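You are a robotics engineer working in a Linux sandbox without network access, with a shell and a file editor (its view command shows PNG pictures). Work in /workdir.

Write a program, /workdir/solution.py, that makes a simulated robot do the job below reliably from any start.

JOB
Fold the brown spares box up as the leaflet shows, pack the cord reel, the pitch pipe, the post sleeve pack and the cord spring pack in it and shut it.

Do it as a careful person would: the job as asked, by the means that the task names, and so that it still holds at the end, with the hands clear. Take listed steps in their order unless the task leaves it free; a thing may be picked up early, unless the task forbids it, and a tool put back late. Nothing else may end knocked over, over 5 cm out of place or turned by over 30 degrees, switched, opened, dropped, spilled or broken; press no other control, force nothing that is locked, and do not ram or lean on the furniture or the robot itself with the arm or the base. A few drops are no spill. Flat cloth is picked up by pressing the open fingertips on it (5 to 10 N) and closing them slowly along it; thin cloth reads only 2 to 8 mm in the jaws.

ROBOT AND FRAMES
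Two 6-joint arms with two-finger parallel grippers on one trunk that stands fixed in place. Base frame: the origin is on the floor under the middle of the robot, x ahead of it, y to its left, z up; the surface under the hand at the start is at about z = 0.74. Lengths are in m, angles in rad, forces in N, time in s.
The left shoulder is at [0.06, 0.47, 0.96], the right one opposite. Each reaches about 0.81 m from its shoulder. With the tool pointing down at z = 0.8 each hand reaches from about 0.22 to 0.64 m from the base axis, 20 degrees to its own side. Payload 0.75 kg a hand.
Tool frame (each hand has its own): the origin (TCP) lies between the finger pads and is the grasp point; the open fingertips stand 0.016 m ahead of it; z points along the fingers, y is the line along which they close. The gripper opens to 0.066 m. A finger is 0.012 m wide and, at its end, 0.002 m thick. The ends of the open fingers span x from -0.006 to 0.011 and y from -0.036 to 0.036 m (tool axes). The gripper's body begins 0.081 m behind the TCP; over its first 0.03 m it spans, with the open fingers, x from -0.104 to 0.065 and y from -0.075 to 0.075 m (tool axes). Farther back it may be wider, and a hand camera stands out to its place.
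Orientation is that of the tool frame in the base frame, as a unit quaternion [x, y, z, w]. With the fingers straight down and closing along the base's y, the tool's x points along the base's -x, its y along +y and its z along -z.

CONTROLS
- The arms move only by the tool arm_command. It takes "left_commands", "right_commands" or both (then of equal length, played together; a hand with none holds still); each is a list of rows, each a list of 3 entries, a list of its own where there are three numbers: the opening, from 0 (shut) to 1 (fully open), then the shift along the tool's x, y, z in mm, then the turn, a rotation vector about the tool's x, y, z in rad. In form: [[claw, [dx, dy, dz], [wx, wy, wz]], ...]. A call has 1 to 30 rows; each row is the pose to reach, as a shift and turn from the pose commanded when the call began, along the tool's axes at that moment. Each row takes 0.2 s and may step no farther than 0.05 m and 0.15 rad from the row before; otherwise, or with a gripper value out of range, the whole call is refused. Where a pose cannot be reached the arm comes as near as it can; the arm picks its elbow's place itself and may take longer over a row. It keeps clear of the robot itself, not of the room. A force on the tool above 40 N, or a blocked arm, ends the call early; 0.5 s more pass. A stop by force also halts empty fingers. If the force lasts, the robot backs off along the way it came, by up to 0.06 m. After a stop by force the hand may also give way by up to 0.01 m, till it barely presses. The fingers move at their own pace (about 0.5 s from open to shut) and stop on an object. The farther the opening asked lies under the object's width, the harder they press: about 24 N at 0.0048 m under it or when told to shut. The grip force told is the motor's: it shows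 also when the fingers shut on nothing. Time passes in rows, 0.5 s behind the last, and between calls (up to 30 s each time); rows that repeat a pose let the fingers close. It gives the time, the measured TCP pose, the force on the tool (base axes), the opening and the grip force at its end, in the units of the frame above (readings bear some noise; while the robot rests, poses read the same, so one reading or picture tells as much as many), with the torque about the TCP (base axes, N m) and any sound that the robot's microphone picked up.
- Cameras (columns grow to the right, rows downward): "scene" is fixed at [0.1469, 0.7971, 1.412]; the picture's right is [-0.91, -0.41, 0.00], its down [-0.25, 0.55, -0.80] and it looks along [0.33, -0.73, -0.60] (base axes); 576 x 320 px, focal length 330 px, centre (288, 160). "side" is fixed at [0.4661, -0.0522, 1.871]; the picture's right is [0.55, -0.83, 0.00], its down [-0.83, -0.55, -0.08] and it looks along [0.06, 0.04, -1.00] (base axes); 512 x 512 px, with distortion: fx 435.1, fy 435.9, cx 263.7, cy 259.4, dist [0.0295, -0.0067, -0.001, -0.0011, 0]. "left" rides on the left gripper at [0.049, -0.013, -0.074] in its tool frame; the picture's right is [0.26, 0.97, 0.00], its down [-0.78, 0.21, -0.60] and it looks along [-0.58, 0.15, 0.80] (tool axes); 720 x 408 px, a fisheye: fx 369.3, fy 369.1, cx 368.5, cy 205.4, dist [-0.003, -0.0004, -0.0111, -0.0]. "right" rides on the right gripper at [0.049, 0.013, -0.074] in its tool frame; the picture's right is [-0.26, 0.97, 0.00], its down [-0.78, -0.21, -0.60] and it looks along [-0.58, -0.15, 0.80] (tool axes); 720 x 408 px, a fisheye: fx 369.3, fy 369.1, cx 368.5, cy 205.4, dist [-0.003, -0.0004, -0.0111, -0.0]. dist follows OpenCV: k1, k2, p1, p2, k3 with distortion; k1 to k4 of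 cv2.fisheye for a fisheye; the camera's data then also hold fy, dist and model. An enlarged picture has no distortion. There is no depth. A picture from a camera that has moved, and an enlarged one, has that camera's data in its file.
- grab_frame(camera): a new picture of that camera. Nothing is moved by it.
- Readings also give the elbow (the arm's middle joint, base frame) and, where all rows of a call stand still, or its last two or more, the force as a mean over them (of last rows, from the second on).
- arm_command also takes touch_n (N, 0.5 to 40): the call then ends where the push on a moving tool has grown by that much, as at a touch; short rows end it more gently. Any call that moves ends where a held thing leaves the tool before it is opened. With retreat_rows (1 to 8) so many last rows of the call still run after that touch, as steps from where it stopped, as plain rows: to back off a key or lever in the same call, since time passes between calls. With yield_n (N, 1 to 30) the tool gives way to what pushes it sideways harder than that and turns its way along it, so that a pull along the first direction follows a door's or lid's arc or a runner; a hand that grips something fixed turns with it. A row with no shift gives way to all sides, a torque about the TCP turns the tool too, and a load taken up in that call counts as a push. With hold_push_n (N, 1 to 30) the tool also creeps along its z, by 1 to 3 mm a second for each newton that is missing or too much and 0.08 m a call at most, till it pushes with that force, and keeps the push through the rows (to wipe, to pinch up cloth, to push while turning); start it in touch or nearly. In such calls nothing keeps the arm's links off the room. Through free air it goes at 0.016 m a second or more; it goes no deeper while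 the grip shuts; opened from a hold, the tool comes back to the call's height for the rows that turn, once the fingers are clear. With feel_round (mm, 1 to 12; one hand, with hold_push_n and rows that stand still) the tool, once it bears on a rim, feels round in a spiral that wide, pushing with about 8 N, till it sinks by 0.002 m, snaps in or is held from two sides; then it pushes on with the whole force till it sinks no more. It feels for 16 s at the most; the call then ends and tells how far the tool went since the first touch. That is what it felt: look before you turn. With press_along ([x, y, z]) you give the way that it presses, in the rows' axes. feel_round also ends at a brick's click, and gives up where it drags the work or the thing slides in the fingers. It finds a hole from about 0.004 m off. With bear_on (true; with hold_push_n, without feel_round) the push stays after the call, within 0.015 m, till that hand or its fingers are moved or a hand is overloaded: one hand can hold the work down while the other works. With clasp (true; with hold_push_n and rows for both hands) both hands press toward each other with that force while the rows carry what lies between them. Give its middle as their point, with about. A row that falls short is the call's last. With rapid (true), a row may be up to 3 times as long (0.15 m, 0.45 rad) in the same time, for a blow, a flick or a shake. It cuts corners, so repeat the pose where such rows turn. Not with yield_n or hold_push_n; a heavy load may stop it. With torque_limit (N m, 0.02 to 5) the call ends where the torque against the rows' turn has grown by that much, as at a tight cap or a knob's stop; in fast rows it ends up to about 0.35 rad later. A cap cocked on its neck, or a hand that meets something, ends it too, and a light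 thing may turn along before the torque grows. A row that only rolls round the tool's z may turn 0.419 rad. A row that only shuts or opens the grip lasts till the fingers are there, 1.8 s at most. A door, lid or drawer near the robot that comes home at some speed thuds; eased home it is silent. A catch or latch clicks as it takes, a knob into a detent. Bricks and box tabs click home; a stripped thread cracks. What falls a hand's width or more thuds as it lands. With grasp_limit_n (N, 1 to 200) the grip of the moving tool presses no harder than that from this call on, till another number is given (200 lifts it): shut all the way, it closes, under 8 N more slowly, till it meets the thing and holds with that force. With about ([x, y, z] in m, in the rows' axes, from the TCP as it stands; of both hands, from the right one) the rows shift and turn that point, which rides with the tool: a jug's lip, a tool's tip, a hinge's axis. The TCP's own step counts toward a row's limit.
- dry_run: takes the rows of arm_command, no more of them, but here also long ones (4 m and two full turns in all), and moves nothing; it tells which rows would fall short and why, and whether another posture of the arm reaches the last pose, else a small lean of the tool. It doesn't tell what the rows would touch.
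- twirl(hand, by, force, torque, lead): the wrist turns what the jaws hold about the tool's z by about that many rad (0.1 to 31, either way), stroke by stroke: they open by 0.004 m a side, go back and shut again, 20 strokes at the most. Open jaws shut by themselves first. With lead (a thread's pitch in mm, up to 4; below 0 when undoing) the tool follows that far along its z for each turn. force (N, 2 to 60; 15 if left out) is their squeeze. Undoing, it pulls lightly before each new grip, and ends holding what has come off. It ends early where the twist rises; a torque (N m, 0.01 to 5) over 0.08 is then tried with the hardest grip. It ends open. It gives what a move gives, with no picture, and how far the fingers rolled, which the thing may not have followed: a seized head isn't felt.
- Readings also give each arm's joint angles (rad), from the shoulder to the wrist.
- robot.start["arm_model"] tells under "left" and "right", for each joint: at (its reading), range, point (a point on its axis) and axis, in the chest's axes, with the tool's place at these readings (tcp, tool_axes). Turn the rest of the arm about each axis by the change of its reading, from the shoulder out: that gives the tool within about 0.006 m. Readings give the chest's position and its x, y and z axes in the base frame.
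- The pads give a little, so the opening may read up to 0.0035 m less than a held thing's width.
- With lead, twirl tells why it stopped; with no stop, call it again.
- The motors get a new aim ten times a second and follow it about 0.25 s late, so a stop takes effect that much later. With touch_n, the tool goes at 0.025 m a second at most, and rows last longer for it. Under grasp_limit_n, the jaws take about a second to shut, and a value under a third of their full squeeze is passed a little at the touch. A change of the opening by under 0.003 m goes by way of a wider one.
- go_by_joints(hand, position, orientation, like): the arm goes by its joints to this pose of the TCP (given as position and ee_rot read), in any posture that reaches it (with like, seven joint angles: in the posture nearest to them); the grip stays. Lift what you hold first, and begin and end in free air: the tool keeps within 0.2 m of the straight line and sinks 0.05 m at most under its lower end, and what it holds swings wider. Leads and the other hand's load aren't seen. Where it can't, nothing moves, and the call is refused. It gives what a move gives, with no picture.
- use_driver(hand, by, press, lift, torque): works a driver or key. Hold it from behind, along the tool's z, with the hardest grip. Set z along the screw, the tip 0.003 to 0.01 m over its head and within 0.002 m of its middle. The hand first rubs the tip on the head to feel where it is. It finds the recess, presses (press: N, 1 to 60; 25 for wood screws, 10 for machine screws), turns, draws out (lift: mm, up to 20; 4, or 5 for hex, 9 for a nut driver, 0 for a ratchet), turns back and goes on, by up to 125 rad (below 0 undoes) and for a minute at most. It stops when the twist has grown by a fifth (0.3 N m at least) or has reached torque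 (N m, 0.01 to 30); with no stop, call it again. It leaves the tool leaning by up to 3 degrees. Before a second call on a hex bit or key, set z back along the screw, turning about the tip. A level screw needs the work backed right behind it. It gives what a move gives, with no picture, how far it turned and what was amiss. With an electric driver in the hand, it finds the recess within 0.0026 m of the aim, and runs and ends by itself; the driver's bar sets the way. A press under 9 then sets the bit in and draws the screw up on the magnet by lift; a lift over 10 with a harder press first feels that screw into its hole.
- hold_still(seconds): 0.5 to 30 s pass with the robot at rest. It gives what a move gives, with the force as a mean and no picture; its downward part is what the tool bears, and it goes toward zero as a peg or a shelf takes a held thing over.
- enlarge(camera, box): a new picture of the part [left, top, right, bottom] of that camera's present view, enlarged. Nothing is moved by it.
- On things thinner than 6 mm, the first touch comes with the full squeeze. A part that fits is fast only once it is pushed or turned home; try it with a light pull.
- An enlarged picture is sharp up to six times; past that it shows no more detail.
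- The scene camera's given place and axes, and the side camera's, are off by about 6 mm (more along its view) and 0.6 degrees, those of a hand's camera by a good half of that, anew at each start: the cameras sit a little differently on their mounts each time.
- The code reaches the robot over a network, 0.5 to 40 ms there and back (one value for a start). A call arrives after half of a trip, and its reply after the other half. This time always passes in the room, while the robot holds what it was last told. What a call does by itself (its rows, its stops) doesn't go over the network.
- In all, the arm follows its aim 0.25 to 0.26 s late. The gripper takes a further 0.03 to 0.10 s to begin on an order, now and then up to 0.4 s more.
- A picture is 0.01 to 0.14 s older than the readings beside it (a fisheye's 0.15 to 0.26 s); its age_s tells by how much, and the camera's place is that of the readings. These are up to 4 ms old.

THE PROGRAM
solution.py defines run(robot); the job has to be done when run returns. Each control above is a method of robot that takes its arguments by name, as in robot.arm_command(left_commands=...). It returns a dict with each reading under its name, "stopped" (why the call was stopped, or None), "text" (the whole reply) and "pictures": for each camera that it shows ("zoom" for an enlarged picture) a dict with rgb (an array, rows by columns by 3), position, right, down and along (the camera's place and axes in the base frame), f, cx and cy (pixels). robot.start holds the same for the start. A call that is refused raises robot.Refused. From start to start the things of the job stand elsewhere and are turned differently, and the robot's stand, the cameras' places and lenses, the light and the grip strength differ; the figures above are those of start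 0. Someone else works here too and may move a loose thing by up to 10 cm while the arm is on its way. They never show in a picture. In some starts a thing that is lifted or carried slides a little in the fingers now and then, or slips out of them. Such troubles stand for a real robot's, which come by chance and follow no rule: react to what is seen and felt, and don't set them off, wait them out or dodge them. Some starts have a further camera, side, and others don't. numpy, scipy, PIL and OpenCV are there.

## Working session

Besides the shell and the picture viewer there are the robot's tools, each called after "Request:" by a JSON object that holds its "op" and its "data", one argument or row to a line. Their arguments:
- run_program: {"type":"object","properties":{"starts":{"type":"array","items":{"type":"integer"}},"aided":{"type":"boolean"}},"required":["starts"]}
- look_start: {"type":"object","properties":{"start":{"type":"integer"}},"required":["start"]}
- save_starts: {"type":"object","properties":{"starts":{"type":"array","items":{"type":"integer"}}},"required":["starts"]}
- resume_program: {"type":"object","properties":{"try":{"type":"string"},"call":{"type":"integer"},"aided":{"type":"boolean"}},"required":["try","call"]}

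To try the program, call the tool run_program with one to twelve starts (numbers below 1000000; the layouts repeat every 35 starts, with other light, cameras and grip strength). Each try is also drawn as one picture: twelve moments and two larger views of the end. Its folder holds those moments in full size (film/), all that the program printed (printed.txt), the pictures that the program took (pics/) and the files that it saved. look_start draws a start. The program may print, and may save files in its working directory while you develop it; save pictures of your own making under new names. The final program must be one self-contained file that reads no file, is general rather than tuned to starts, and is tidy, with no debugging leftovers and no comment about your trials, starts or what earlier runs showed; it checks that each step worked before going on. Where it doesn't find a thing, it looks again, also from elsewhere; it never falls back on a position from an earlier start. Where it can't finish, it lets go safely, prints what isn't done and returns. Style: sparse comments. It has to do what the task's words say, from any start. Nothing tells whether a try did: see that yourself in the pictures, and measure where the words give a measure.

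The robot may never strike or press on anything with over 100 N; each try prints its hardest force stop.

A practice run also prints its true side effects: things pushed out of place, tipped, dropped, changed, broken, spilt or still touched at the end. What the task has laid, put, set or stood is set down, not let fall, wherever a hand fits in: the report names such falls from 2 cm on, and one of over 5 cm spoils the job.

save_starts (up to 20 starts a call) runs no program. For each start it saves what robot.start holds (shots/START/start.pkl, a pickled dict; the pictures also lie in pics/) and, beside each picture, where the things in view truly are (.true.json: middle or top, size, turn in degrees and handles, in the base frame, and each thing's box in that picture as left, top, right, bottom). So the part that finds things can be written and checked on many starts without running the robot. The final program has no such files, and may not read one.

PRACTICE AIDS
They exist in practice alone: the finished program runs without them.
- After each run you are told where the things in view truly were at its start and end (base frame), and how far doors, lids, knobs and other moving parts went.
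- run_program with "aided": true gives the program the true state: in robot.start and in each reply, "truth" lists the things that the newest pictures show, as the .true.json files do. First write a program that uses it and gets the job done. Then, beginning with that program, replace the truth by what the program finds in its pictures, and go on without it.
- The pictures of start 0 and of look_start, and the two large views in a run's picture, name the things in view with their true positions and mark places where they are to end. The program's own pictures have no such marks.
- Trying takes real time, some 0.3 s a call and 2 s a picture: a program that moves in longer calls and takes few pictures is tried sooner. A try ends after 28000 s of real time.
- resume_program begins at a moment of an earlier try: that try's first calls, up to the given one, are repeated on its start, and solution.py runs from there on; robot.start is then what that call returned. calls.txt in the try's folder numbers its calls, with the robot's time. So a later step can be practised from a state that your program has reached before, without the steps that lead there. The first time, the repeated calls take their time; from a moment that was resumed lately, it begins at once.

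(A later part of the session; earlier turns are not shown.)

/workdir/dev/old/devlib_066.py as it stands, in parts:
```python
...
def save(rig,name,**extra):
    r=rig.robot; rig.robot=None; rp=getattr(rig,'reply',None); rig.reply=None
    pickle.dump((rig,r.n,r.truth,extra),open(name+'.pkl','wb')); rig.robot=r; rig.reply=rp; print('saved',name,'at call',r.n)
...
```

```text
truly, at the start (base frame, m): brown spares box middle [0.442, 0.084, 0.741], turned 149.0 degrees; cord reel middle [0.413, 0.396, 0.751], turned -1.0 degrees; brown spares box inside top [0.442, 0.083, 0.743], turned 149.0 degrees; pitch pipe middle [0.687, 0.319, 0.749], turned 71.0 degrees; post sleeve pack middle [0.34, -0.353, 0.75], turned 126.0 degrees; cord spring pack middle [0.557, -0.303, 0.749], turned -153.0 degrees; brown spares box lid middle [0.328, -0.103, 0.741], turned to 0.0 degrees (shut 90.0, open 0.0); brown spares box back wall middle [0.384, -0.011, 0.741], turned to -0.0 degrees (shut 90.0, open 0.0); brown spares box left lid wing middle [0.422, -0.164, 0.741], turned to 0.0 degrees (shut 90.0, open 0.0); brown spares box lid flap middle [0.275, -0.19, 0.741], turned to 0.0 degrees (shut 90.0, open 0.0); brown spares box right lid wing middle [0.231, -0.047, 0.741], turned to 0.0 degrees (shut 90.0, open 0.0); brown spares box left back ear middle [0.488, -0.075, 0.741], turned to 0.0 degrees (shut 90.0, open 0.0); brown spares box right back ear middle [0.28, 0.053, 0.741], turned to 0.0 degrees (shut 90.0, open 0.0); brown spares box right front ear middle [0.397, 0.244, 0.741], turned to -0.0 degrees (shut 90.0, open 0.0); brown spares box right side middle [0.338, 0.148, 0.741], turned to 0.0 degrees (shut 90.0, open 0.0); brown spares box left side middle [0.547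, 0.021, 0.741], turned to 0.0 degrees (shut 90.0, open 0.0)
truly, at the end (base frame, m): brown spares box middle [0.374, -0.009, 0.741], turned 173.0 degrees; cord reel middle [0.411, -0.046, 0.754], turned -124.0 degrees; brown spares box inside top [0.374, -0.011, 0.743], turned 173.0 degrees; pitch pipe middle [0.413, 0.016, 0.752], turned -45.0 degrees; post sleeve pack middle [0.332, -0.036, 0.753], turned -7.0 degrees; cord spring pack middle [0.336, 0.023, 0.752], turned 172.0 degrees; brown spares box wall top middle [0.385, 0.074, 0.793], turned to 87.9 degrees (shut 90.0, open 0.0); brown spares box lid flap middle [0.384, 0.065, 0.775], turned to 88.4 degrees (shut 90.0, open 0.0); brown spares box front wall middle [0.385, 0.077, 0.767], turned to 89.4 degrees (shut 90.0, open 0.0); brown spares box inner wall middle [0.384, 0.07, 0.768], turned to 91.3 degrees (shut 90.0, open 0.0); brown spares box back wall middle [0.364, -0.096, 0.767], turned to 87.7 degrees (shut 90.0, open 0.0); brown spares box left front ear middle [0.451, 0.065, 0.767], turned to 89.6 degrees (shut 90.0, open 0.0); brown spares box lid middle [0.374, -0.016, 0.794], turned to 91.2 degrees (shut 90.0, open 0.0); brown spares box right front ear middle [0.318, 0.082, 0.766], turned to 89.6 degrees (shut 90.0, open 0.0); brown spares box right back ear middle [0.297, -0.082, 0.766], turned to 92.5 degrees (shut 90.0, open 0.0); brown spares box left back ear middle [0.432, -0.099, 0.767], turned to 91.8 degrees (shut 90.0, open 0.0)
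truly, parts that move: brown spares box lid turns from 90 (shut) to 0 (open) degrees: 0 at the start, -0.2 to 91.2 on the way, 91.2 at the end; brown spares box back wall turns from 90 (shut) to 0 (open) degrees: -0 at the start, -0.5 to 90.9 on the way, 87.7 at the end; brown spares box left lid wing turns from 90 (shut) to 0 (open) degrees: 0 at the start, -0.2 to 156.1 on the way, 90.6 at the end; brown spares box lid flap turns from 90 (shut) to 0 (open) degrees: 0 at the start, -43.2 to 124.4 on the way, 88.4 at the end; brown spares box right lid wing turns from 90 (shut) to 0 (open) degrees: 0 at the start, 0 to 160.6 on the way, 92.3 at the end; brown spares box left back ear turns from 90 (shut) to 0 (open) degrees: 0 at the start, -33.8 to 162.7 on the way, 91.8 at the end; brown spares box right back ear turns from 90 (shut) to 0 (open) degrees: 0 at the start, -56.5 to 158.6 on the way, 92.5 at the end; brown spares box right front ear turns from 90 (shut) to 0 (open) degrees: -0 at the start, -56.6 to 156.2 on the way, 89.6 at the end
Once more, moving the box into reach: it fell short.
Once more, moving the box into reach: it fell short.
Once more, moving the box into reach: it fell short.
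Done: the box is folded, packed and shut.

start 195: the program ran to its end; ended at 992 s after 626 calls; force stops 0; side effects: none; picture: runs/103_start195/film.png
truly, at the start (base frame, m): brown spares box middle [0.438, 0.02, 0.741], turned -178.0 degrees; cord reel middle [0.436, 0.43, 0.751], turned -1.0 degrees; brown spares box inside top [0.438, 0.018, 0.743], turned -178.0 degrees; pitch pipe middle [0.526, 0.337, 0.749], turned 33.0 degrees; post sleeve pack middle [0.589, -0.337, 0.75], turned -50.0 degrees; cord spring pack middle [0.381, -0.427, 0.749], turned 70.0 degrees; brown spares box inner wall middle [0.433, 0.19, 0.741], turned to -0.0 degrees (shut 90.0, open 0.0); brown spares box wall top middle [0.434, 0.161, 0.741], turned to -0.0 degrees (shut 90.0, open 0.0); brown spares box front wall middle [0.435, 0.132, 0.741], turned to -0.0 degrees (shut 90.0, open 0.0); brown spares box right front ear middle [0.313, 0.129, 0.741], turned to -0.0 degrees (shut 90.0, open 0.0); brown spares box right back ear middle [0.32, -0.095, 0.741], turned to 0.0 degrees (shut 90.0, open 0.0); brown spares box right lid wing middle [0.333, -0.206, 0.741], turned to 0.0 degrees (shut 90.0, open 0.0); brown spares box right side middle [0.316, 0.016, 0.741], turned to 0.0 degrees (shut 90.0, open 0.0); brown spares box back wall middle [0.442, -0.092, 0.741], turned to -0.0 degrees (shut 90.0, open 0.0); brown spares box left front ear middle [0.557, 0.136, 0.741], turned to -0.0 degrees (shut 90.0, open 0.0); brown spares box lid middle [0.445, -0.199, 0.741], turned to 0.0 degrees (shut 90.0, open 0.0)
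truly, at the end (base frame, m): brown spares box middle [0.379, -0.015, 0.741], turned 174.0 degrees; cord reel middle [0.412, -0.051, 0.754], turned -118.0 degrees; brown spares box inside top [0.378, -0.017, 0.743], turned 174.0 degrees; pitch pipe middle [0.419, 0.01, 0.752], turned -84.0 degrees; post sleeve pack middle [0.335, -0.042, 0.753], turned 174.0 degrees; cord spring pack middle [0.342, 0.016, 0.752], turned -6.0 degrees; brown spares box wall top middle [0.388, 0.068, 0.793], turned to 89.1 degrees (shut 90.0, open 0.0); brown spares box lid flap middle [0.387, 0.06, 0.773], turned to 88.0 degrees (shut 90.0, open 0.0); brown spares box front wall middle [0.388, 0.071, 0.767], turned to 89.4 degrees (shut 90.0, open 0.0); brown spares box inner wall middle [0.387, 0.064, 0.768], turned to 90.1 degrees (shut 90.0, open 0.0); brown spares box right front ear middle [0.321, 0.075, 0.767], turned to 89.6 degrees (shut 90.0, open 0.0); brown spares box lid middle [0.378, -0.022, 0.794], turned to 91.6 degrees (shut 90.0, open 0.0); brown spares box left front ear middle [0.455, 0.061, 0.767], turned to 89.6 degrees (shut 90.0, open 0.0); brown spares box back wall middle [0.369, -0.102, 0.767], turned to 87.7 degrees (shut 90.0, open 0.0); brown spares box right back ear middle [0.302, -0.089, 0.767], turned to 92.2 degrees (shut 90.0, open 0.0); brown spares box left back ear middle [0.437, -0.104, 0.767], turned to 91.6 degrees (shut 90.0, open 0.0)
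truly, parts that move: brown spares box inner wall turns from 90 (shut) to 0 (open) degrees: -0 at the start, -0 to 109.9 on the way, 90.1 at the end; brown spares box wall top turns from 90 (shut) to 0 (open) degrees: -0 at the start, -0 to 98 on the way, 89.1 at the end; brown spares box front wall turns from 90 (shut) to 0 (open) degrees: -0 at the start, -0 to 90.5 on the way, 89.4 at the end; brown spares box right front ear turns from 90 (shut) to 0 (open) degrees: -0 at the start, -61.9 to 155.4 on the way, 89.6 at the end; brown spares box right back ear turns from 90 (shut) to 0 (open) degrees: 0 at the start, -61.9 to 161.6 on the way, 92.2 at the end; brown spares box right lid wing turns from 90 (shut) to 0 (open) degrees: 0 at the start, 0 to 165.7 on the way, 96.4 at the end; brown spares box right side turns from 90 (shut) to 0 (open) degrees: 0 at the start, -0.1 to 155.9 on the way, 90.7 at the end; brown spares box back wall turns from 90 (shut) to 0 (open) degrees: -0 at the start, -0.7 to 91.2 on the way, 87.7 at the end
Once more, rolling the front wall over: the box has moved.
Done: the box is folded, packed and shut.

start 196: the program ran to its end; ended at 982 s after 621 calls; force stops 0; side effects: none; picture: runs/103_start196/film.png
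truly, at the start (base frame, m): brown spares box middle [0.393, 0.015, 0.741], turned 174.0 degrees; cord reel middle [0.5, 0.478, 0.751], turned 136.0 degrees; brown spares box inside top [0.392, 0.013, 0.743], turned 174.0 degrees; pitch pipe middle [0.469, 0.292, 0.749], turned 30.0 degrees; post sleeve pack middle [0.514, -0.39, 0.75], turned -1.0 degrees; cord spring pack middle [0.62, -0.378, 0.749], turned -113.0 degrees; brown spares box inner wall middle [0.41, 0.184, 0.741], turned to -0.0 degrees (shut 90.0, open 0.0); brown spares box lid middle [0.371, -0.203, 0.741], turned to 0.0 degrees (shut 90.0, open 0.0); brown spares box wall top middle [0.407, 0.155, 0.741], turned to -0.0 degrees (shut 90.0, open 0.0); brown spares box front wall middle [0.404, 0.127, 0.741], turned to -0.0 degrees (shut 90.0, open 0.0); brown spares box back wall middle [0.381, -0.097, 0.741], turned to -0.0 degrees (shut 90.0, open 0.0); brown spares box right front ear middle [0.282, 0.139, 0.741], turned to -0.0 degrees (shut 90.0, open 0.0); brown spares box left lid wing middle [0.482, -0.218, 0.741], turned to 0.0 degrees (shut 90.0, open 0.0); brown spares box right lid wing middle [0.259, -0.195, 0.741], turned to 0.0 degrees (shut 90.0, open 0.0); brown spares box lid flap middle [0.36, -0.305, 0.741], turned to 0.0 degrees (shut 90.0, open 0.0); brown spares box left back ear middle [0.503, -0.109, 0.741], turned to 0.0 degrees (shut 90.0, open 0.0)
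truly, at the end (base frame, m): brown spares box middle [0.381, -0.014, 0.741], turned 174.0 degrees; brown spares box inside top [0.38, -0.016, 0.743], turned 174.0 degrees; pitch pipe middle [0.422, 0.008, 0.752], turned -84.0 degrees; post sleeve pack middle [0.343, -0.041, 0.753], turned -6.0 degrees; cord spring pack middle [0.345, 0.018, 0.752], turned 174.0 degrees; brown spares box wall top middle [0.39, 0.069, 0.793], turned to 84.7 degrees (shut 90.0, open 0.0); brown spares box lid flap middle [0.389, 0.061, 0.778], turned to 89.1 degrees (shut 90.0, open 0.0); brown spares box front wall middle [0.39, 0.072, 0.767], turned to 89.5 degrees (shut 90.0, open 0.0); brown spares box inner wall middle [0.389, 0.065, 0.768], turned to 94.4 degrees (shut 90.0, open 0.0); brown spares box back wall middle [0.371, -0.101, 0.767], turned to 87.5 degrees (shut 90.0, open 0.0); brown spares box lid middle [0.38, -0.021, 0.796], turned to 90.2 degrees (shut 90.0, open 0.0); brown spares box right front ear middle [0.323, 0.076, 0.766], turned to 89.6 degrees (shut 90.0, open 0.0); brown spares box left front ear middle [0.456, 0.061, 0.767], turned to 89.6 degrees (shut 90.0, open 0.0); brown spares box right back ear middle [0.304, -0.088, 0.766], turned to 92.3 degrees (shut 90.0, open 0.0); brown spares box left back ear middle [0.439, -0.103, 0.767], turned to 91.9 degrees (shut 90.0, open 0.0); brown spares box right lid wing middle [0.291, -0.007, 0.776], turned to 96.6 degrees (shut 90.0, open 0.0)
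truly, parts that move: brown spares box inner wall turns from 90 (shut) to 0 (open) degrees: -0 at the start, -0 to 111.3 on the way, 94.4 at the end; brown spares box lid turns from 90 (shut) to 0 (open) degrees: 0 at the start, -0.3 to 90.2 on the way, 90.2 at the end; brown spares box wall top turns from 90 (shut) to 0 (open) degrees: -0 at the start, -0 to 98.3 on the way, 84.7 at the end; brown spares box front wall turns from 90 (shut) to 0 (open) degrees: -0 at the start, -0 to 90.6 on the way, 89.5 at the end; brown spares box back wall turns from 90 (shut) to 0 (open) degrees: -0 at the start, -0.6 to 91.2 on the way, 87.5 at the end; brown spares box right front ear turns from 90 (shut) to 0 (open) degrees: -0 at the start, -69.1 to 156.4 on the way, 89.6 at the end; brown spares box left lid wing turns from 90 (shut) to 0 (open) degrees: 0 at the start, 0 to 167.8 on the way, 98.9 at the end; brown spares box right lid wing turns from 90 (shut) to 0 (open) degrees: 0 at the start, 0 to 165.6 on the way, 96.6 at the end
Done: the box is folded, packed and shut.

start 198: the program ran to its end; ended at 1008 s after 637 calls; force stops 0; side effects: none; picture: runs/103_start198/film.png
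truly, at the start (base frame, m): brown spares box middle [0.346, 0.095, 0.741], turned 172.0 degrees; cord reel middle [0.303, 0.354, 0.751], turned -55.0 degrees; brown spares box inside top [0.346, 0.093, 0.743], turned 172.0 degrees; pitch pipe middle [0.603, 0.495, 0.749], turned -144.0 degrees; post sleeve pack middle [0.4, -0.366, 0.75], turned 43.0 degrees; cord spring pack middle [0.557, -0.304, 0.749], turned -65.0 degrees; brown spares box lid middle [0.314, -0.122, 0.741], turned to 0.0 degrees (shut 90.0, open 0.0); brown spares box back wall middle [0.33, -0.016, 0.741], turned to -0.0 degrees (shut 90.0, open 0.0); brown spares box left lid wing middle [0.424, -0.142, 0.741], turned to 0.0 degrees (shut 90.0, open 0.0); brown spares box left back ear middle [0.45, -0.033, 0.741], turned to 0.0 degrees (shut 90.0, open 0.0); brown spares box lid flap middle [0.299, -0.223, 0.741], turned to 0.0 degrees (shut 90.0, open 0.0); brown spares box wall top middle [0.367, 0.235, 0.741], turned to -0.0 degrees (shut 90.0, open 0.0); brown spares box right lid wing middle [0.203, -0.109, 0.741], turned to 0.0 degrees (shut 90.0, open 0.0); brown spares box front wall middle [0.362, 0.206, 0.741], turned to -0.0 degrees (shut 90.0, open 0.0); brown spares box inner wall middle [0.371, 0.263, 0.741], turned to -0.0 degrees (shut 90.0, open 0.0); brown spares box right back ear middle [0.209, 0.002, 0.741], turned to 0.0 degrees (shut 90.0, open 0.0)
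truly, at the end (base frame, m): brown spares box middle [0.375, -0.017, 0.741], turned 174.0 degrees; cord reel middle [0.411, -0.053, 0.754], turned -151.0 degrees; brown spares box inside top [0.375, -0.018, 0.743], turned 174.0 degrees; pitch pipe middle [0.414, 0.007, 0.752], turned 81.0 degrees; post sleeve pack middle [0.331, -0.043, 0.753], turned -6.0 degrees; cord spring pack middle [0.336, 0.013, 0.752], turned 174.0 degrees; brown spares box wall top middle [0.384, 0.066, 0.793], turned to 87.8 degrees (shut 90.0, open 0.0); brown spares box lid flap middle [0.383, 0.058, 0.774], turned to 88.4 degrees (shut 90.0, open 0.0); brown spares box front wall middle [0.384, 0.07, 0.767], turned to 89.4 degrees (shut 90.0, open 0.0); brown spares box inner wall middle [0.384, 0.063, 0.768], turned to 91.4 degrees (shut 90.0, open 0.0); brown spares box right front ear middle [0.318, 0.074, 0.767], turned to 89.6 degrees (shut 90.0, open 0.0); brown spares box left front ear middle [0.451, 0.059, 0.767], turned to 89.6 degrees (shut 90.0, open 0.0); brown spares box lid middle [0.374, -0.024, 0.794], turned to 91.2 degrees (shut 90.0, open 0.0); brown spares box back wall middle [0.365, -0.104, 0.767], turned to 87.8 degrees (shut 90.0, open 0.0); brown spares box right back ear middle [0.298, -0.09, 0.767], turned to 92.8 degrees (shut 90.0, open 0.0); brown spares box left back ear middle [0.433, -0.106, 0.767], turned to 92.5 degrees (shut 90.0, open 0.0)
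truly, parts that move: brown spares box lid turns from 90 (shut) to 0 (open) degrees: 0 at the start, -0.1 to 91.2 on the way, 91.2 at the end; brown spares box back wall turns from 90 (shut) to 0 (open) degrees: -0 at the start, -0.2 to 91.3 on the way, 87.8 at the end; brown spares box left lid wing turns from 90 (shut) to 0 (open) degrees: 0 at the start, -0.1 to 157.1 on the way, 92.6 at the end; brown spares box left back ear turns from 90 (shut) to 0 (open) degrees: 0 at the start, -38.2 to 162.3 on the way, 92.5 at the end; brown spares box lid flap turns from 90 (shut) to 0 (open) degrees: 0 at the start, -40.3 to 122.5 on the way, 88.4 at the end; brown spares box wall top turns from 90 (shut) to 0 (open) degrees: -0 at the start, -0 to 97.3 on the way, 87.8 at the end; brown spares box right lid wing turns from 90 (shut) to 0 (open) degrees: 0 at the start, 0 to 159.9 on the way, 91.1 at the end; brown spares box front wall turns from 90 (shut) to 0 (open) degrees: -0 at the start, -0 to 90.5 on the way, 89.4 at the end
Done: the box is folded, packed and shut.

start 200: the program ran to its end; ended at 1110 s after 702 calls; force stops 0; side effects: none; picture: runs/103_start200/film.png
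truly, at the start (base frame, m): brown spares box middle [0.463, 0.184, 0.741], turned -172.0 degrees; cord reel middle [0.451, 0.497, 0.751], turned 44.0 degrees; brown spares box inside top [0.463, 0.182, 0.743], turned -172.0 degrees; pitch pipe middle [0.582, 0.394, 0.749], turned 86.0 degrees; post sleeve pack middle [0.594, -0.457, 0.75], turned 155.0 degrees; cord spring pack middle [0.424, -0.252, 0.749], turned 57.0 degrees; brown spares box right lid wing middle [0.381, -0.052, 0.741], turned to 0.0 degrees (shut 90.0, open 0.0); brown spares box right back ear middle [0.357, 0.057, 0.741], turned to 0.0 degrees (shut 90.0, open 0.0); brown spares box right side middle [0.341, 0.167, 0.741], turned to 0.0 degrees (shut 90.0, open 0.0); brown spares box lid middle [0.492, -0.034, 0.741], turned to 0.0 degrees (shut 90.0, open 0.0); brown spares box right front ear middle [0.327, 0.279, 0.741], turned to -0.0 degrees (shut 90.0, open 0.0); brown spares box back wall middle [0.478, 0.072, 0.741], turned to -0.0 degrees (shut 90.0, open 0.0); brown spares box lid flap middle [0.506, -0.135, 0.741], turned to 0.0 degrees (shut 90.0, open 0.0); brown spares box front wall middle [0.448, 0.295, 0.741], turned to -0.0 degrees (shut 90.0, open 0.0); brown spares box wall top middle [0.444, 0.324, 0.741], turned to -0.0 degrees (shut 90.0, open 0.0); brown spares box inner wall middle [0.44, 0.352, 0.741], turned to -0.0 degrees (shut 90.0, open 0.0)
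truly, at the end (base frame, m): brown spares box middle [0.372, -0.012, 0.741], turned 174.0 degrees; cord reel middle [0.408, -0.048, 0.754], turned -92.0 degrees; brown spares box inside top [0.372, -0.014, 0.743], turned 174.0 degrees; pitch pipe middle [0.413, 0.013, 0.752], turned -31.0 degrees; post sleeve pack middle [0.331, -0.037, 0.753], turned -6.0 degrees; cord spring pack middle [0.335, 0.021, 0.752], turned -6.0 degrees; brown spares box wall top middle [0.38, 0.071, 0.793], turned to 87.0 degrees (shut 90.0, open 0.0); brown spares box lid flap middle [0.379, 0.063, 0.773], turned to 88.0 degrees (shut 90.0, open 0.0); brown spares box front wall middle [0.381, 0.075, 0.767], turned to 89.4 degrees (shut 90.0, open 0.0); brown spares box inner wall middle [0.38, 0.067, 0.768], turned to 92.1 degrees (shut 90.0, open 0.0); brown spares box back wall middle [0.363, -0.099, 0.767], turned to 87.7 degrees (shut 90.0, open 0.0); brown spares box left front ear middle [0.447, 0.064, 0.767], turned to 89.6 degrees (shut 90.0, open 0.0); brown spares box right front ear middle [0.314, 0.078, 0.767], turned to 89.6 degrees (shut 90.0, open 0.0); brown spares box lid middle [0.371, -0.019, 0.793], turned to 91.6 degrees (shut 90.0, open 0.0); brown spares box right back ear middle [0.296, -0.087, 0.767], turned to 92.4 degrees (shut 90.0, open 0.0); brown spares box left back ear middle [0.431, -0.101, 0.767], turned to 91.7 degrees (shut 90.0, open 0.0)
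truly, parts that move: brown spares box right lid wing turns from 90 (shut) to 0 (open) degrees: 0 at the start, -0.7 to 161.8 on the way, 93.8 at the end; brown spares box right back ear turns from 90 (shut) to 0 (open) degrees: 0 at the start, -71.6 to 161.1 on the way, 92.4 at the end; brown spares box right side turns from 90 (shut) to 0 (open) degrees: 0 at the start, -0.1 to 158.9 on the way, 91 at the end; brown spares box lid turns from 90 (shut) to 0 (open) degrees: 0 at the start, -0.6 to 91.6 on the way, 91.6 at the end; brown spares box right front ear turns from 90 (shut) to 0 (open) degrees: -0 at the start, -71.7 to 158.2 on the way, 89.6 at the end; brown spares box back wall turns from 90 (shut) to 0 (open) degrees: -0 at the start, -1.6 to 90.9 on the way, 87.7 at the end; brown spares box lid flap turns from 90 (shut) to 0 (open) degrees: 0 at the start, -40.8 to 120.9 on the way, 88 at the end; brown spares box front wall turns from 90 (shut) to 0 (open) degrees: -0 at the start, -0 to 90.6 on the way, 89.4 at the end
Once more, moving the box into reach: it fell short.
Done: the box is folded, packed and shut.

start 201: the program ran to its end; ended at 1289 s after 825 calls; force stops 0; side effects: none; picture: runs/103_start201/film.png
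truly, at the start (base frame, m): brown spares box middle [0.373, 0.151, 0.741], turned 152.0 degrees; cord reel middle [0.355, 0.414, 0.751], turned 117.0 degrees; brown spares box inside top [0.372, 0.15, 0.743], turned 152.0 degrees; pitch pipe middle [0.635, 0.37, 0.749], turned 166.0 degrees; post sleeve pack middle [0.362, -0.289, 0.75], turned -143.0 degrees; cord spring pack middle [0.358, -0.386, 0.749], turned -36.0 degrees; brown spares box front wall middle [0.426, 0.25, 0.741], turned to -0.0 degrees (shut 90.0, open 0.0); brown spares box wall top middle [0.439, 0.276, 0.741], turned to -0.0 degrees (shut 90.0, open 0.0); brown spares box right side middle [0.265, 0.209, 0.741], turned to 0.0 degrees (shut 90.0, open 0.0); brown spares box right front ear middle [0.318, 0.308, 0.741], turned to -0.0 degrees (shut 90.0, open 0.0); brown spares box inner wall middle [0.453, 0.301, 0.741], turned to -0.0 degrees (shut 90.0, open 0.0); brown spares box lid middle [0.269, -0.042, 0.741], turned to 0.0 degrees (shut 90.0, open 0.0); brown spares box left side middle [0.48, 0.093, 0.741], turned to 0.0 degrees (shut 90.0, open 0.0); brown spares box back wall middle [0.319, 0.052, 0.741], turned to -0.0 degrees (shut 90.0, open 0.0); brown spares box left front ear middle [0.533, 0.193, 0.741], turned to -0.0 degrees (shut 90.0, open 0.0); brown spares box lid flap middle [0.22, -0.132, 0.741], turned to 0.0 degrees (shut 90.0, open 0.0)
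truly, at the end (base frame, m): brown spares box middle [0.377, -0.014, 0.741], turned 173.0 degrees; cord reel middle [0.414, -0.045, 0.754], turned 0.0 degrees; brown spares box inside top [0.377, -0.015, 0.743], turned 173.0 degrees; pitch pipe middle [0.419, 0.014, 0.752], turned 48.0 degrees; post sleeve pack middle [0.335, -0.038, 0.753], turned 173.0 degrees; cord spring pack middle [0.34, 0.018, 0.752], turned 173.0 degrees; brown spares box wall top middle [0.387, 0.069, 0.793], turned to 87.8 degrees (shut 90.0, open 0.0); brown spares box front wall middle [0.388, 0.072, 0.767], turned to 89.4 degrees (shut 90.0, open 0.0); brown spares box lid flap middle [0.386, 0.061, 0.769], turned to 86.8 degrees (shut 90.0, open 0.0); brown spares box inner wall middle [0.387, 0.065, 0.768], turned to 91.4 degrees (shut 90.0, open 0.0); brown spares box right front ear middle [0.321, 0.077, 0.766], turned to 89.6 degrees (shut 90.0, open 0.0); brown spares box left front ear middle [0.454, 0.061, 0.767], turned to 89.6 degrees (shut 90.0, open 0.0); brown spares box back wall middle [0.366, -0.101, 0.767], turned to 87.8 degrees (shut 90.0, open 0.0); brown spares box lid middle [0.376, -0.021, 0.791], turned to 92.9 degrees (shut 90.0, open 0.0); brown spares box right back ear middle [0.3, -0.087, 0.766], turned to 92.4 degrees (shut 90.0, open 0.0); brown spares box left back ear middle [0.434, -0.104, 0.767], turned to 91.7 degrees (shut 90.0, open 0.0)
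truly, parts that move: brown spares box front wall turns from 90 (shut) to 0 (open) degrees: -0 at the start, -0 to 90.5 on the way, 89.4 at the end; brown spares box wall top turns from 90 (shut) to 0 (open) degrees: -0 at the start, -0 to 97.5 on the way, 87.8 at the end; brown spares box right side turns from 90 (shut) to 0 (open) degrees: 0 at the start, 0 to 157.9 on the way, 91.2 at the end; brown spares box right front ear turns from 90 (shut) to 0 (open) degrees: -0 at the start, -68.6 to 157 on the way, 89.6 at the end; brown spares box inner wall turns from 90 (shut) to 0 (open) degrees: -0 at the start, -0 to 109.3 on the way, 91.4 at the end; brown spares box lid turns from 90 (shut) to 0 (open) degrees: 0 at the start, -0.1 to 92.9 on the way, 92.9 at the end; brown spares box left side turns from 90 (shut) to 0 (open) degrees: 0 at the start, 0 to 148.6 on the way, 90.3 at the end; brown spares box back wall turns from 90 (shut) to 0 (open) degrees: -0 at the start, -0.3 to 91.1 on the way, 87.8 at the end
Once more, setting the pitch pipe aside: the pitch pipe has moved.
Once more, setting the pitch pipe aside: the pitch pipe has moved.
Once more, moving the box into reach: it fell short.
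Once more, moving the box into reach: it fell short.
Done: the box is folded, packed and shut.

start 204: the program ran to its end; ended at 1080 s after 696 calls; force stops 0; side effects: none; picture: runs/103_start204/film.png
truly, at the start (base frame, m): brown spares box middle [0.397, -0.012, 0.741], turned -174.0 degrees; cord reel middle [0.438, 0.427, 0.751], turned -122.0 degrees; brown spares box inside top [0.397, -0.014, 0.743], turned -174.0 degrees; pitch pipe middle [0.322, 0.532, 0.749], turned -160.0 degrees; post sleeve pack middle [0.612, -0.311, 0.75], turned 175.0 degrees; cord spring pack middle [0.393, -0.422, 0.749], turned 151.0 degrees; brown spares box right front ear middle [0.264, 0.088, 0.741], turned to -0.0 degrees (shut 90.0, open 0.0); brown spares box right back ear middle [0.287, -0.136, 0.741], turned to 0.0 degrees (shut 90.0, open 0.0); brown spares box right side middle [0.276, -0.024, 0.741], turned to 0.0 degrees (shut 90.0, open 0.0); brown spares box wall top middle [0.383, 0.128, 0.741], turned to -0.0 degrees (shut 90.0, open 0.0); brown spares box front wall middle [0.386, 0.1, 0.741], turned to -0.0 degrees (shut 90.0, open 0.0); brown spares box inner wall middle [0.38, 0.157, 0.741], turned to -0.0 degrees (shut 90.0, open 0.0); brown spares box back wall middle [0.408, -0.124, 0.741], turned to -0.0 degrees (shut 90.0, open 0.0); brown spares box right lid wing middle [0.308, -0.245, 0.741], turned to 0.0 degrees (shut 90.0, open 0.0); brown spares box lid middle [0.419, -0.23, 0.741], turned to 0.0 degrees (shut 90.0, open 0.0); brown spares box left front ear middle [0.507, 0.112, 0.741], turned to -0.0 degrees (shut 90.0, open 0.0)
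truly, at the end (base frame, m): brown spares box middle [0.375, -0.011, 0.741], turned 175.0 degrees; cord reel middle [0.41, -0.045, 0.754], turned 127.0 degrees; pitch pipe middle [0.417, 0.014, 0.752], turned 65.0 degrees; post sleeve pack middle [0.333, -0.039, 0.753], turned -5.0 degrees; cord spring pack middle [0.33, 0.024, 0.752], turned -5.0 degrees; brown spares box wall top middle [0.382, 0.072, 0.793], turned to 87.1 degrees (shut 90.0, open 0.0); brown spares box lid flap middle [0.381, 0.064, 0.777], turned to 89.1 degrees (shut 90.0, open 0.0); brown spares box front wall middle [0.382, 0.076, 0.767], turned to 89.4 degrees (shut 90.0, open 0.0); brown spares box inner wall middle [0.382, 0.069, 0.768], turned to 92.1 degrees (shut 90.0, open 0.0); brown spares box right front ear middle [0.315, 0.078, 0.767], turned to 89.6 degrees (shut 90.0, open 0.0); brown spares box back wall middle [0.368, -0.098, 0.767], turned to 87.7 degrees (shut 90.0, open 0.0); brown spares box lid middle [0.375, -0.018, 0.795], turned to 90.4 degrees (shut 90.0, open 0.0); brown spares box left front ear middle [0.449, 0.067, 0.767], turned to 89.6 degrees (shut 90.0, open 0.0); brown spares box right back ear middle [0.301, -0.087, 0.767], turned to 93.1 degrees (shut 90.0, open 0.0); brown spares box left back ear middle [0.436, -0.098, 0.767], turned to 92.9 degrees (shut 90.0, open 0.0); brown spares box right lid wing middle [0.285, -0.006, 0.776], turned to 94.8 degrees (shut 90.0, open 0.0)
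truly, parts that move: brown spares box right front ear turns from 90 (shut) to 0 (open) degrees: -0 at the start, -52.8 to 168.4 on the way, 89.6 at the end; brown spares box right back ear turns from 90 (shut) to 0 (open) degrees: 0 at the start, -52.7 to 163.4 on the way, 93.1 at the end; brown spares box right side turns from 90 (shut) to 0 (open) degrees: 0 at the start, 0 to 153.1 on the way, 90.3 at the end; brown spares box wall top turns from 90 (shut) to 0 (open) degrees: -0 at the start, -0 to 97.2 on the way, 87.1 at the end; brown spares box front wall turns from 90 (shut) to 0 (open) degrees: -0 at the start, -0 to 90.5 on the way, 89.4 at the end; brown spares box inner wall turns from 90 (shut) to 0 (open) degrees: -0 at the start, -0 to 110.4 on the way, 92.1 at the end; brown spares box back wall turns from 90 (shut) to 0 (open) degrees: -0 at the start, -0.3 to 91.3 on the way, 87.7 at the end; brown spares box right lid wing turns from 90 (shut) to 0 (open) degrees: 0 at the start, 0 to 159 on the way, 94.8 at the end
Once more, setting the cord spring pack aside: the cord spring pack has moved.
Done: the box is folded, packed and shut.
```

```bash
cd /workdir && cmp solution.py dev/old/final_103.py && echo same; ls runs | grep '^103_'; python3 - <<'E'
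import glob
from PIL import Image, ImageDraw
S=[185,176,179,187,190,192,195,196,198,200,201,204]
W=250
sheet=Image.new('RGB',(W*6,W*4),'white')
for i,s in enumerate(S):
    z=sorted(glob.glob(f'runs/103_start{s}/pics/*_zoom.png'))
    print(s,len(z),z[-3:] )
    for j,p in enumerate([z[-3],z[-1]]):
        im=Image.open(p).convert('RGB'); im.thumbnail((W,W))
        ImageDraw.Draw(im).text((3,3),str(s),fill='yellow')
        sheet.paste(im,((i%3*2+j)*W,(i//3)*W))
sheet.save('dev/check_103.png')
E
```

```text
same
103_start176
103_start179
103_start185
103_start187
103_start190
103_start192
103_start195
103_start196
103_start198
103_start200
103_start201
103_start204
185 31 ['runs/103_start185/pics/694_zoom.png', 'runs/103_start185/pics/709_zoom.png', 'runs/103_start185/pics/745_zoom.png']
176 36 ['runs/103_start176/pics/790_zoom.png', 'runs/103_start176/pics/804_zoom.png', 'runs/103_start176/pics/841_zoom.png']
179 32 ['runs/103_start179/pics/710_zoom.png', 'runs/103_start179/pics/727_zoom.png', 'runs/103_start179/pics/763_zoom.png']
187 34 ['runs/103_start187/pics/725_zoom.png', 'runs/103_start187/pics/754_zoom.png', 'runs/103_start187/pics/790_zoom.png']
190 34 ['runs/103_start190/pics/715_zoom.png', 'runs/103_start190/pics/743_zoom.png', 'runs/103_start190/pics/778_zoom.png']
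192 34 ['runs/103_start192/pics/785_zoom.png', 'runs/103_start192/pics/813_zoom.png', 'runs/103_start192/pics/848_zoom.png']
195 30 ['runs/103_start195/pics/629_zoom.png', 'runs/103_start195/pics/645_zoom.png', 'runs/103_start195/pics/681_zoom.png']
196 28 ['runs/103_start196/pics/627_zoom.png', 'runs/103_start196/pics/643_zoom.png', 'runs/103_start196/pics/676_zoom.png']
198 29 ['runs/103_start198/pics/638_zoom.png', 'runs/103_start198/pics/655_zoom.png', 'runs/103_start198/pics/692_zoom.png']
200 32 ['runs/103_start200/pics/713_zoom.png', 'runs/103_start200/pics/726_zoom.png', 'runs/103_start200/pics/760_zoom.png']
201 34 ['runs/103_start201/pics/821_zoom.png', 'runs/103_start201/pics/850_zoom.png', 'runs/103_start201/pics/886_zoom.png']
204 30 ['runs/103_start204/pics/702_zoom.png', 'runs/103_start204/pics/718_zoom.png', 'runs/103_start204/pics/753_zoom.png']
```

View /workdir/dev/check_103.png

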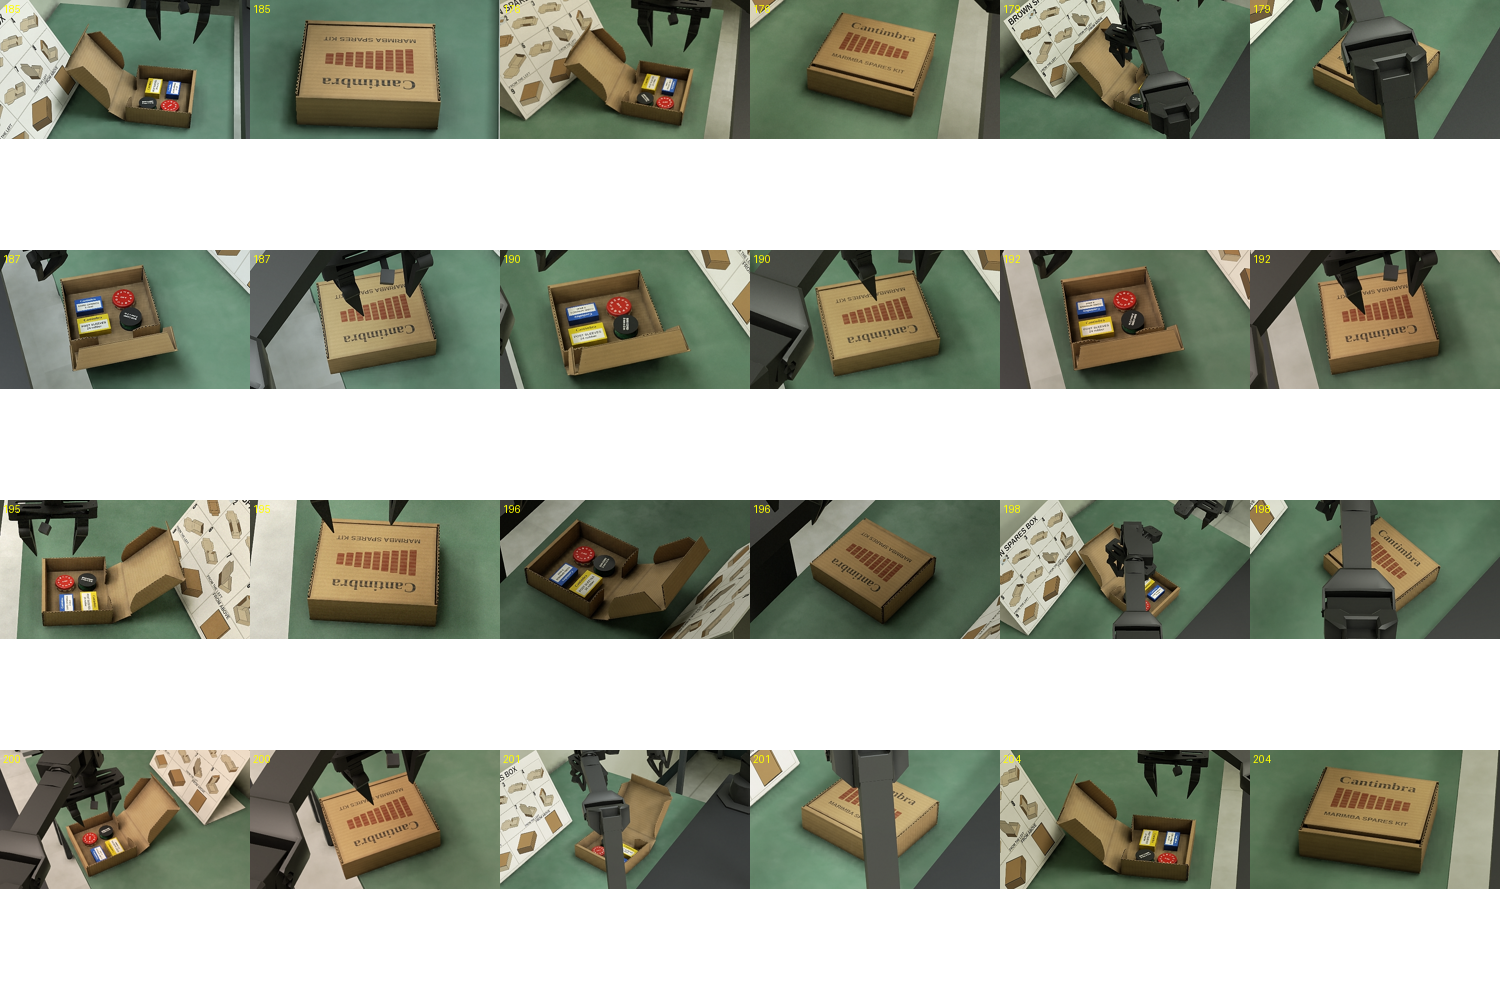

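```bash
cd /workdir && ls runs/103_start179/pics/*.png | awk -F/ '{print $NF}' | awk -F_ '$1>=670 && $1<=735' | tr '\n' ' '; echo; tail -20 runs/103_start179/printed.txt; python3 - <<'E'
import glob,os
from PIL import Image, ImageDraw
P=[p for p in sorted(glob.glob('runs/103_start179/pics/*.png')) if 690<=int(os.path.basename(p).split('_')[0])<=730 and ('left' in p or 'right' in p or 'side' in p)]
P=P[::max(1,len(P)//16)][:16]
sheet=Image.new('RGB',(4*420,4*240),'white')
for i,p in enumerate(P):
    im=Image.open(p).convert('RGB'); im.thumbnail((420,240))
    ImageDraw.Draw(im).text((3,3),os.path.basename(p),fill='yellow')
    sheet.paste(im,(i%4*420,i//4*240))
sheet.save('dev/check_179.png')
E
```

```text
670_right.png 685_left.png 686_right.png 687_zoom.png 689_right.png 694_right.png 708_left.png 709_right.png 710_zoom.png 716_left.png 725_left.png 726_right.png 727_zoom.png 735_left.png 
Once more, moving the box into reach: it fell short.
Once more, moving the box into reach: it fell short.
Once more, moving the box into reach: it fell short.
Done: the box is folded, packed and shut.
```

View /workdir/dev/check_179.png

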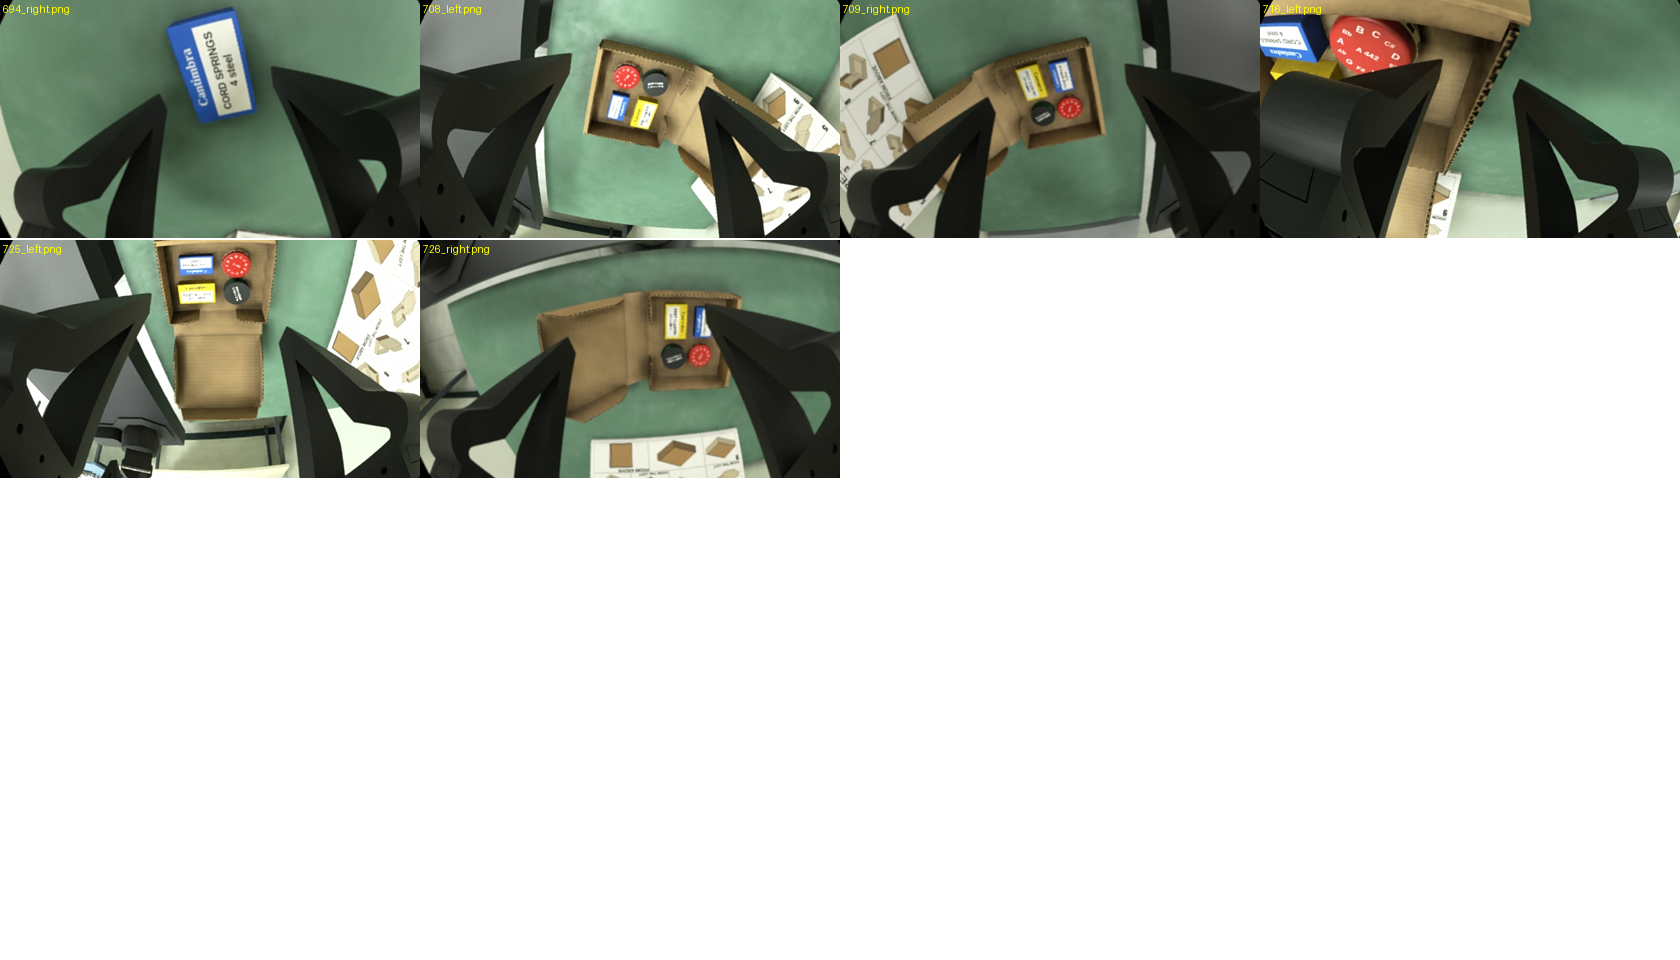

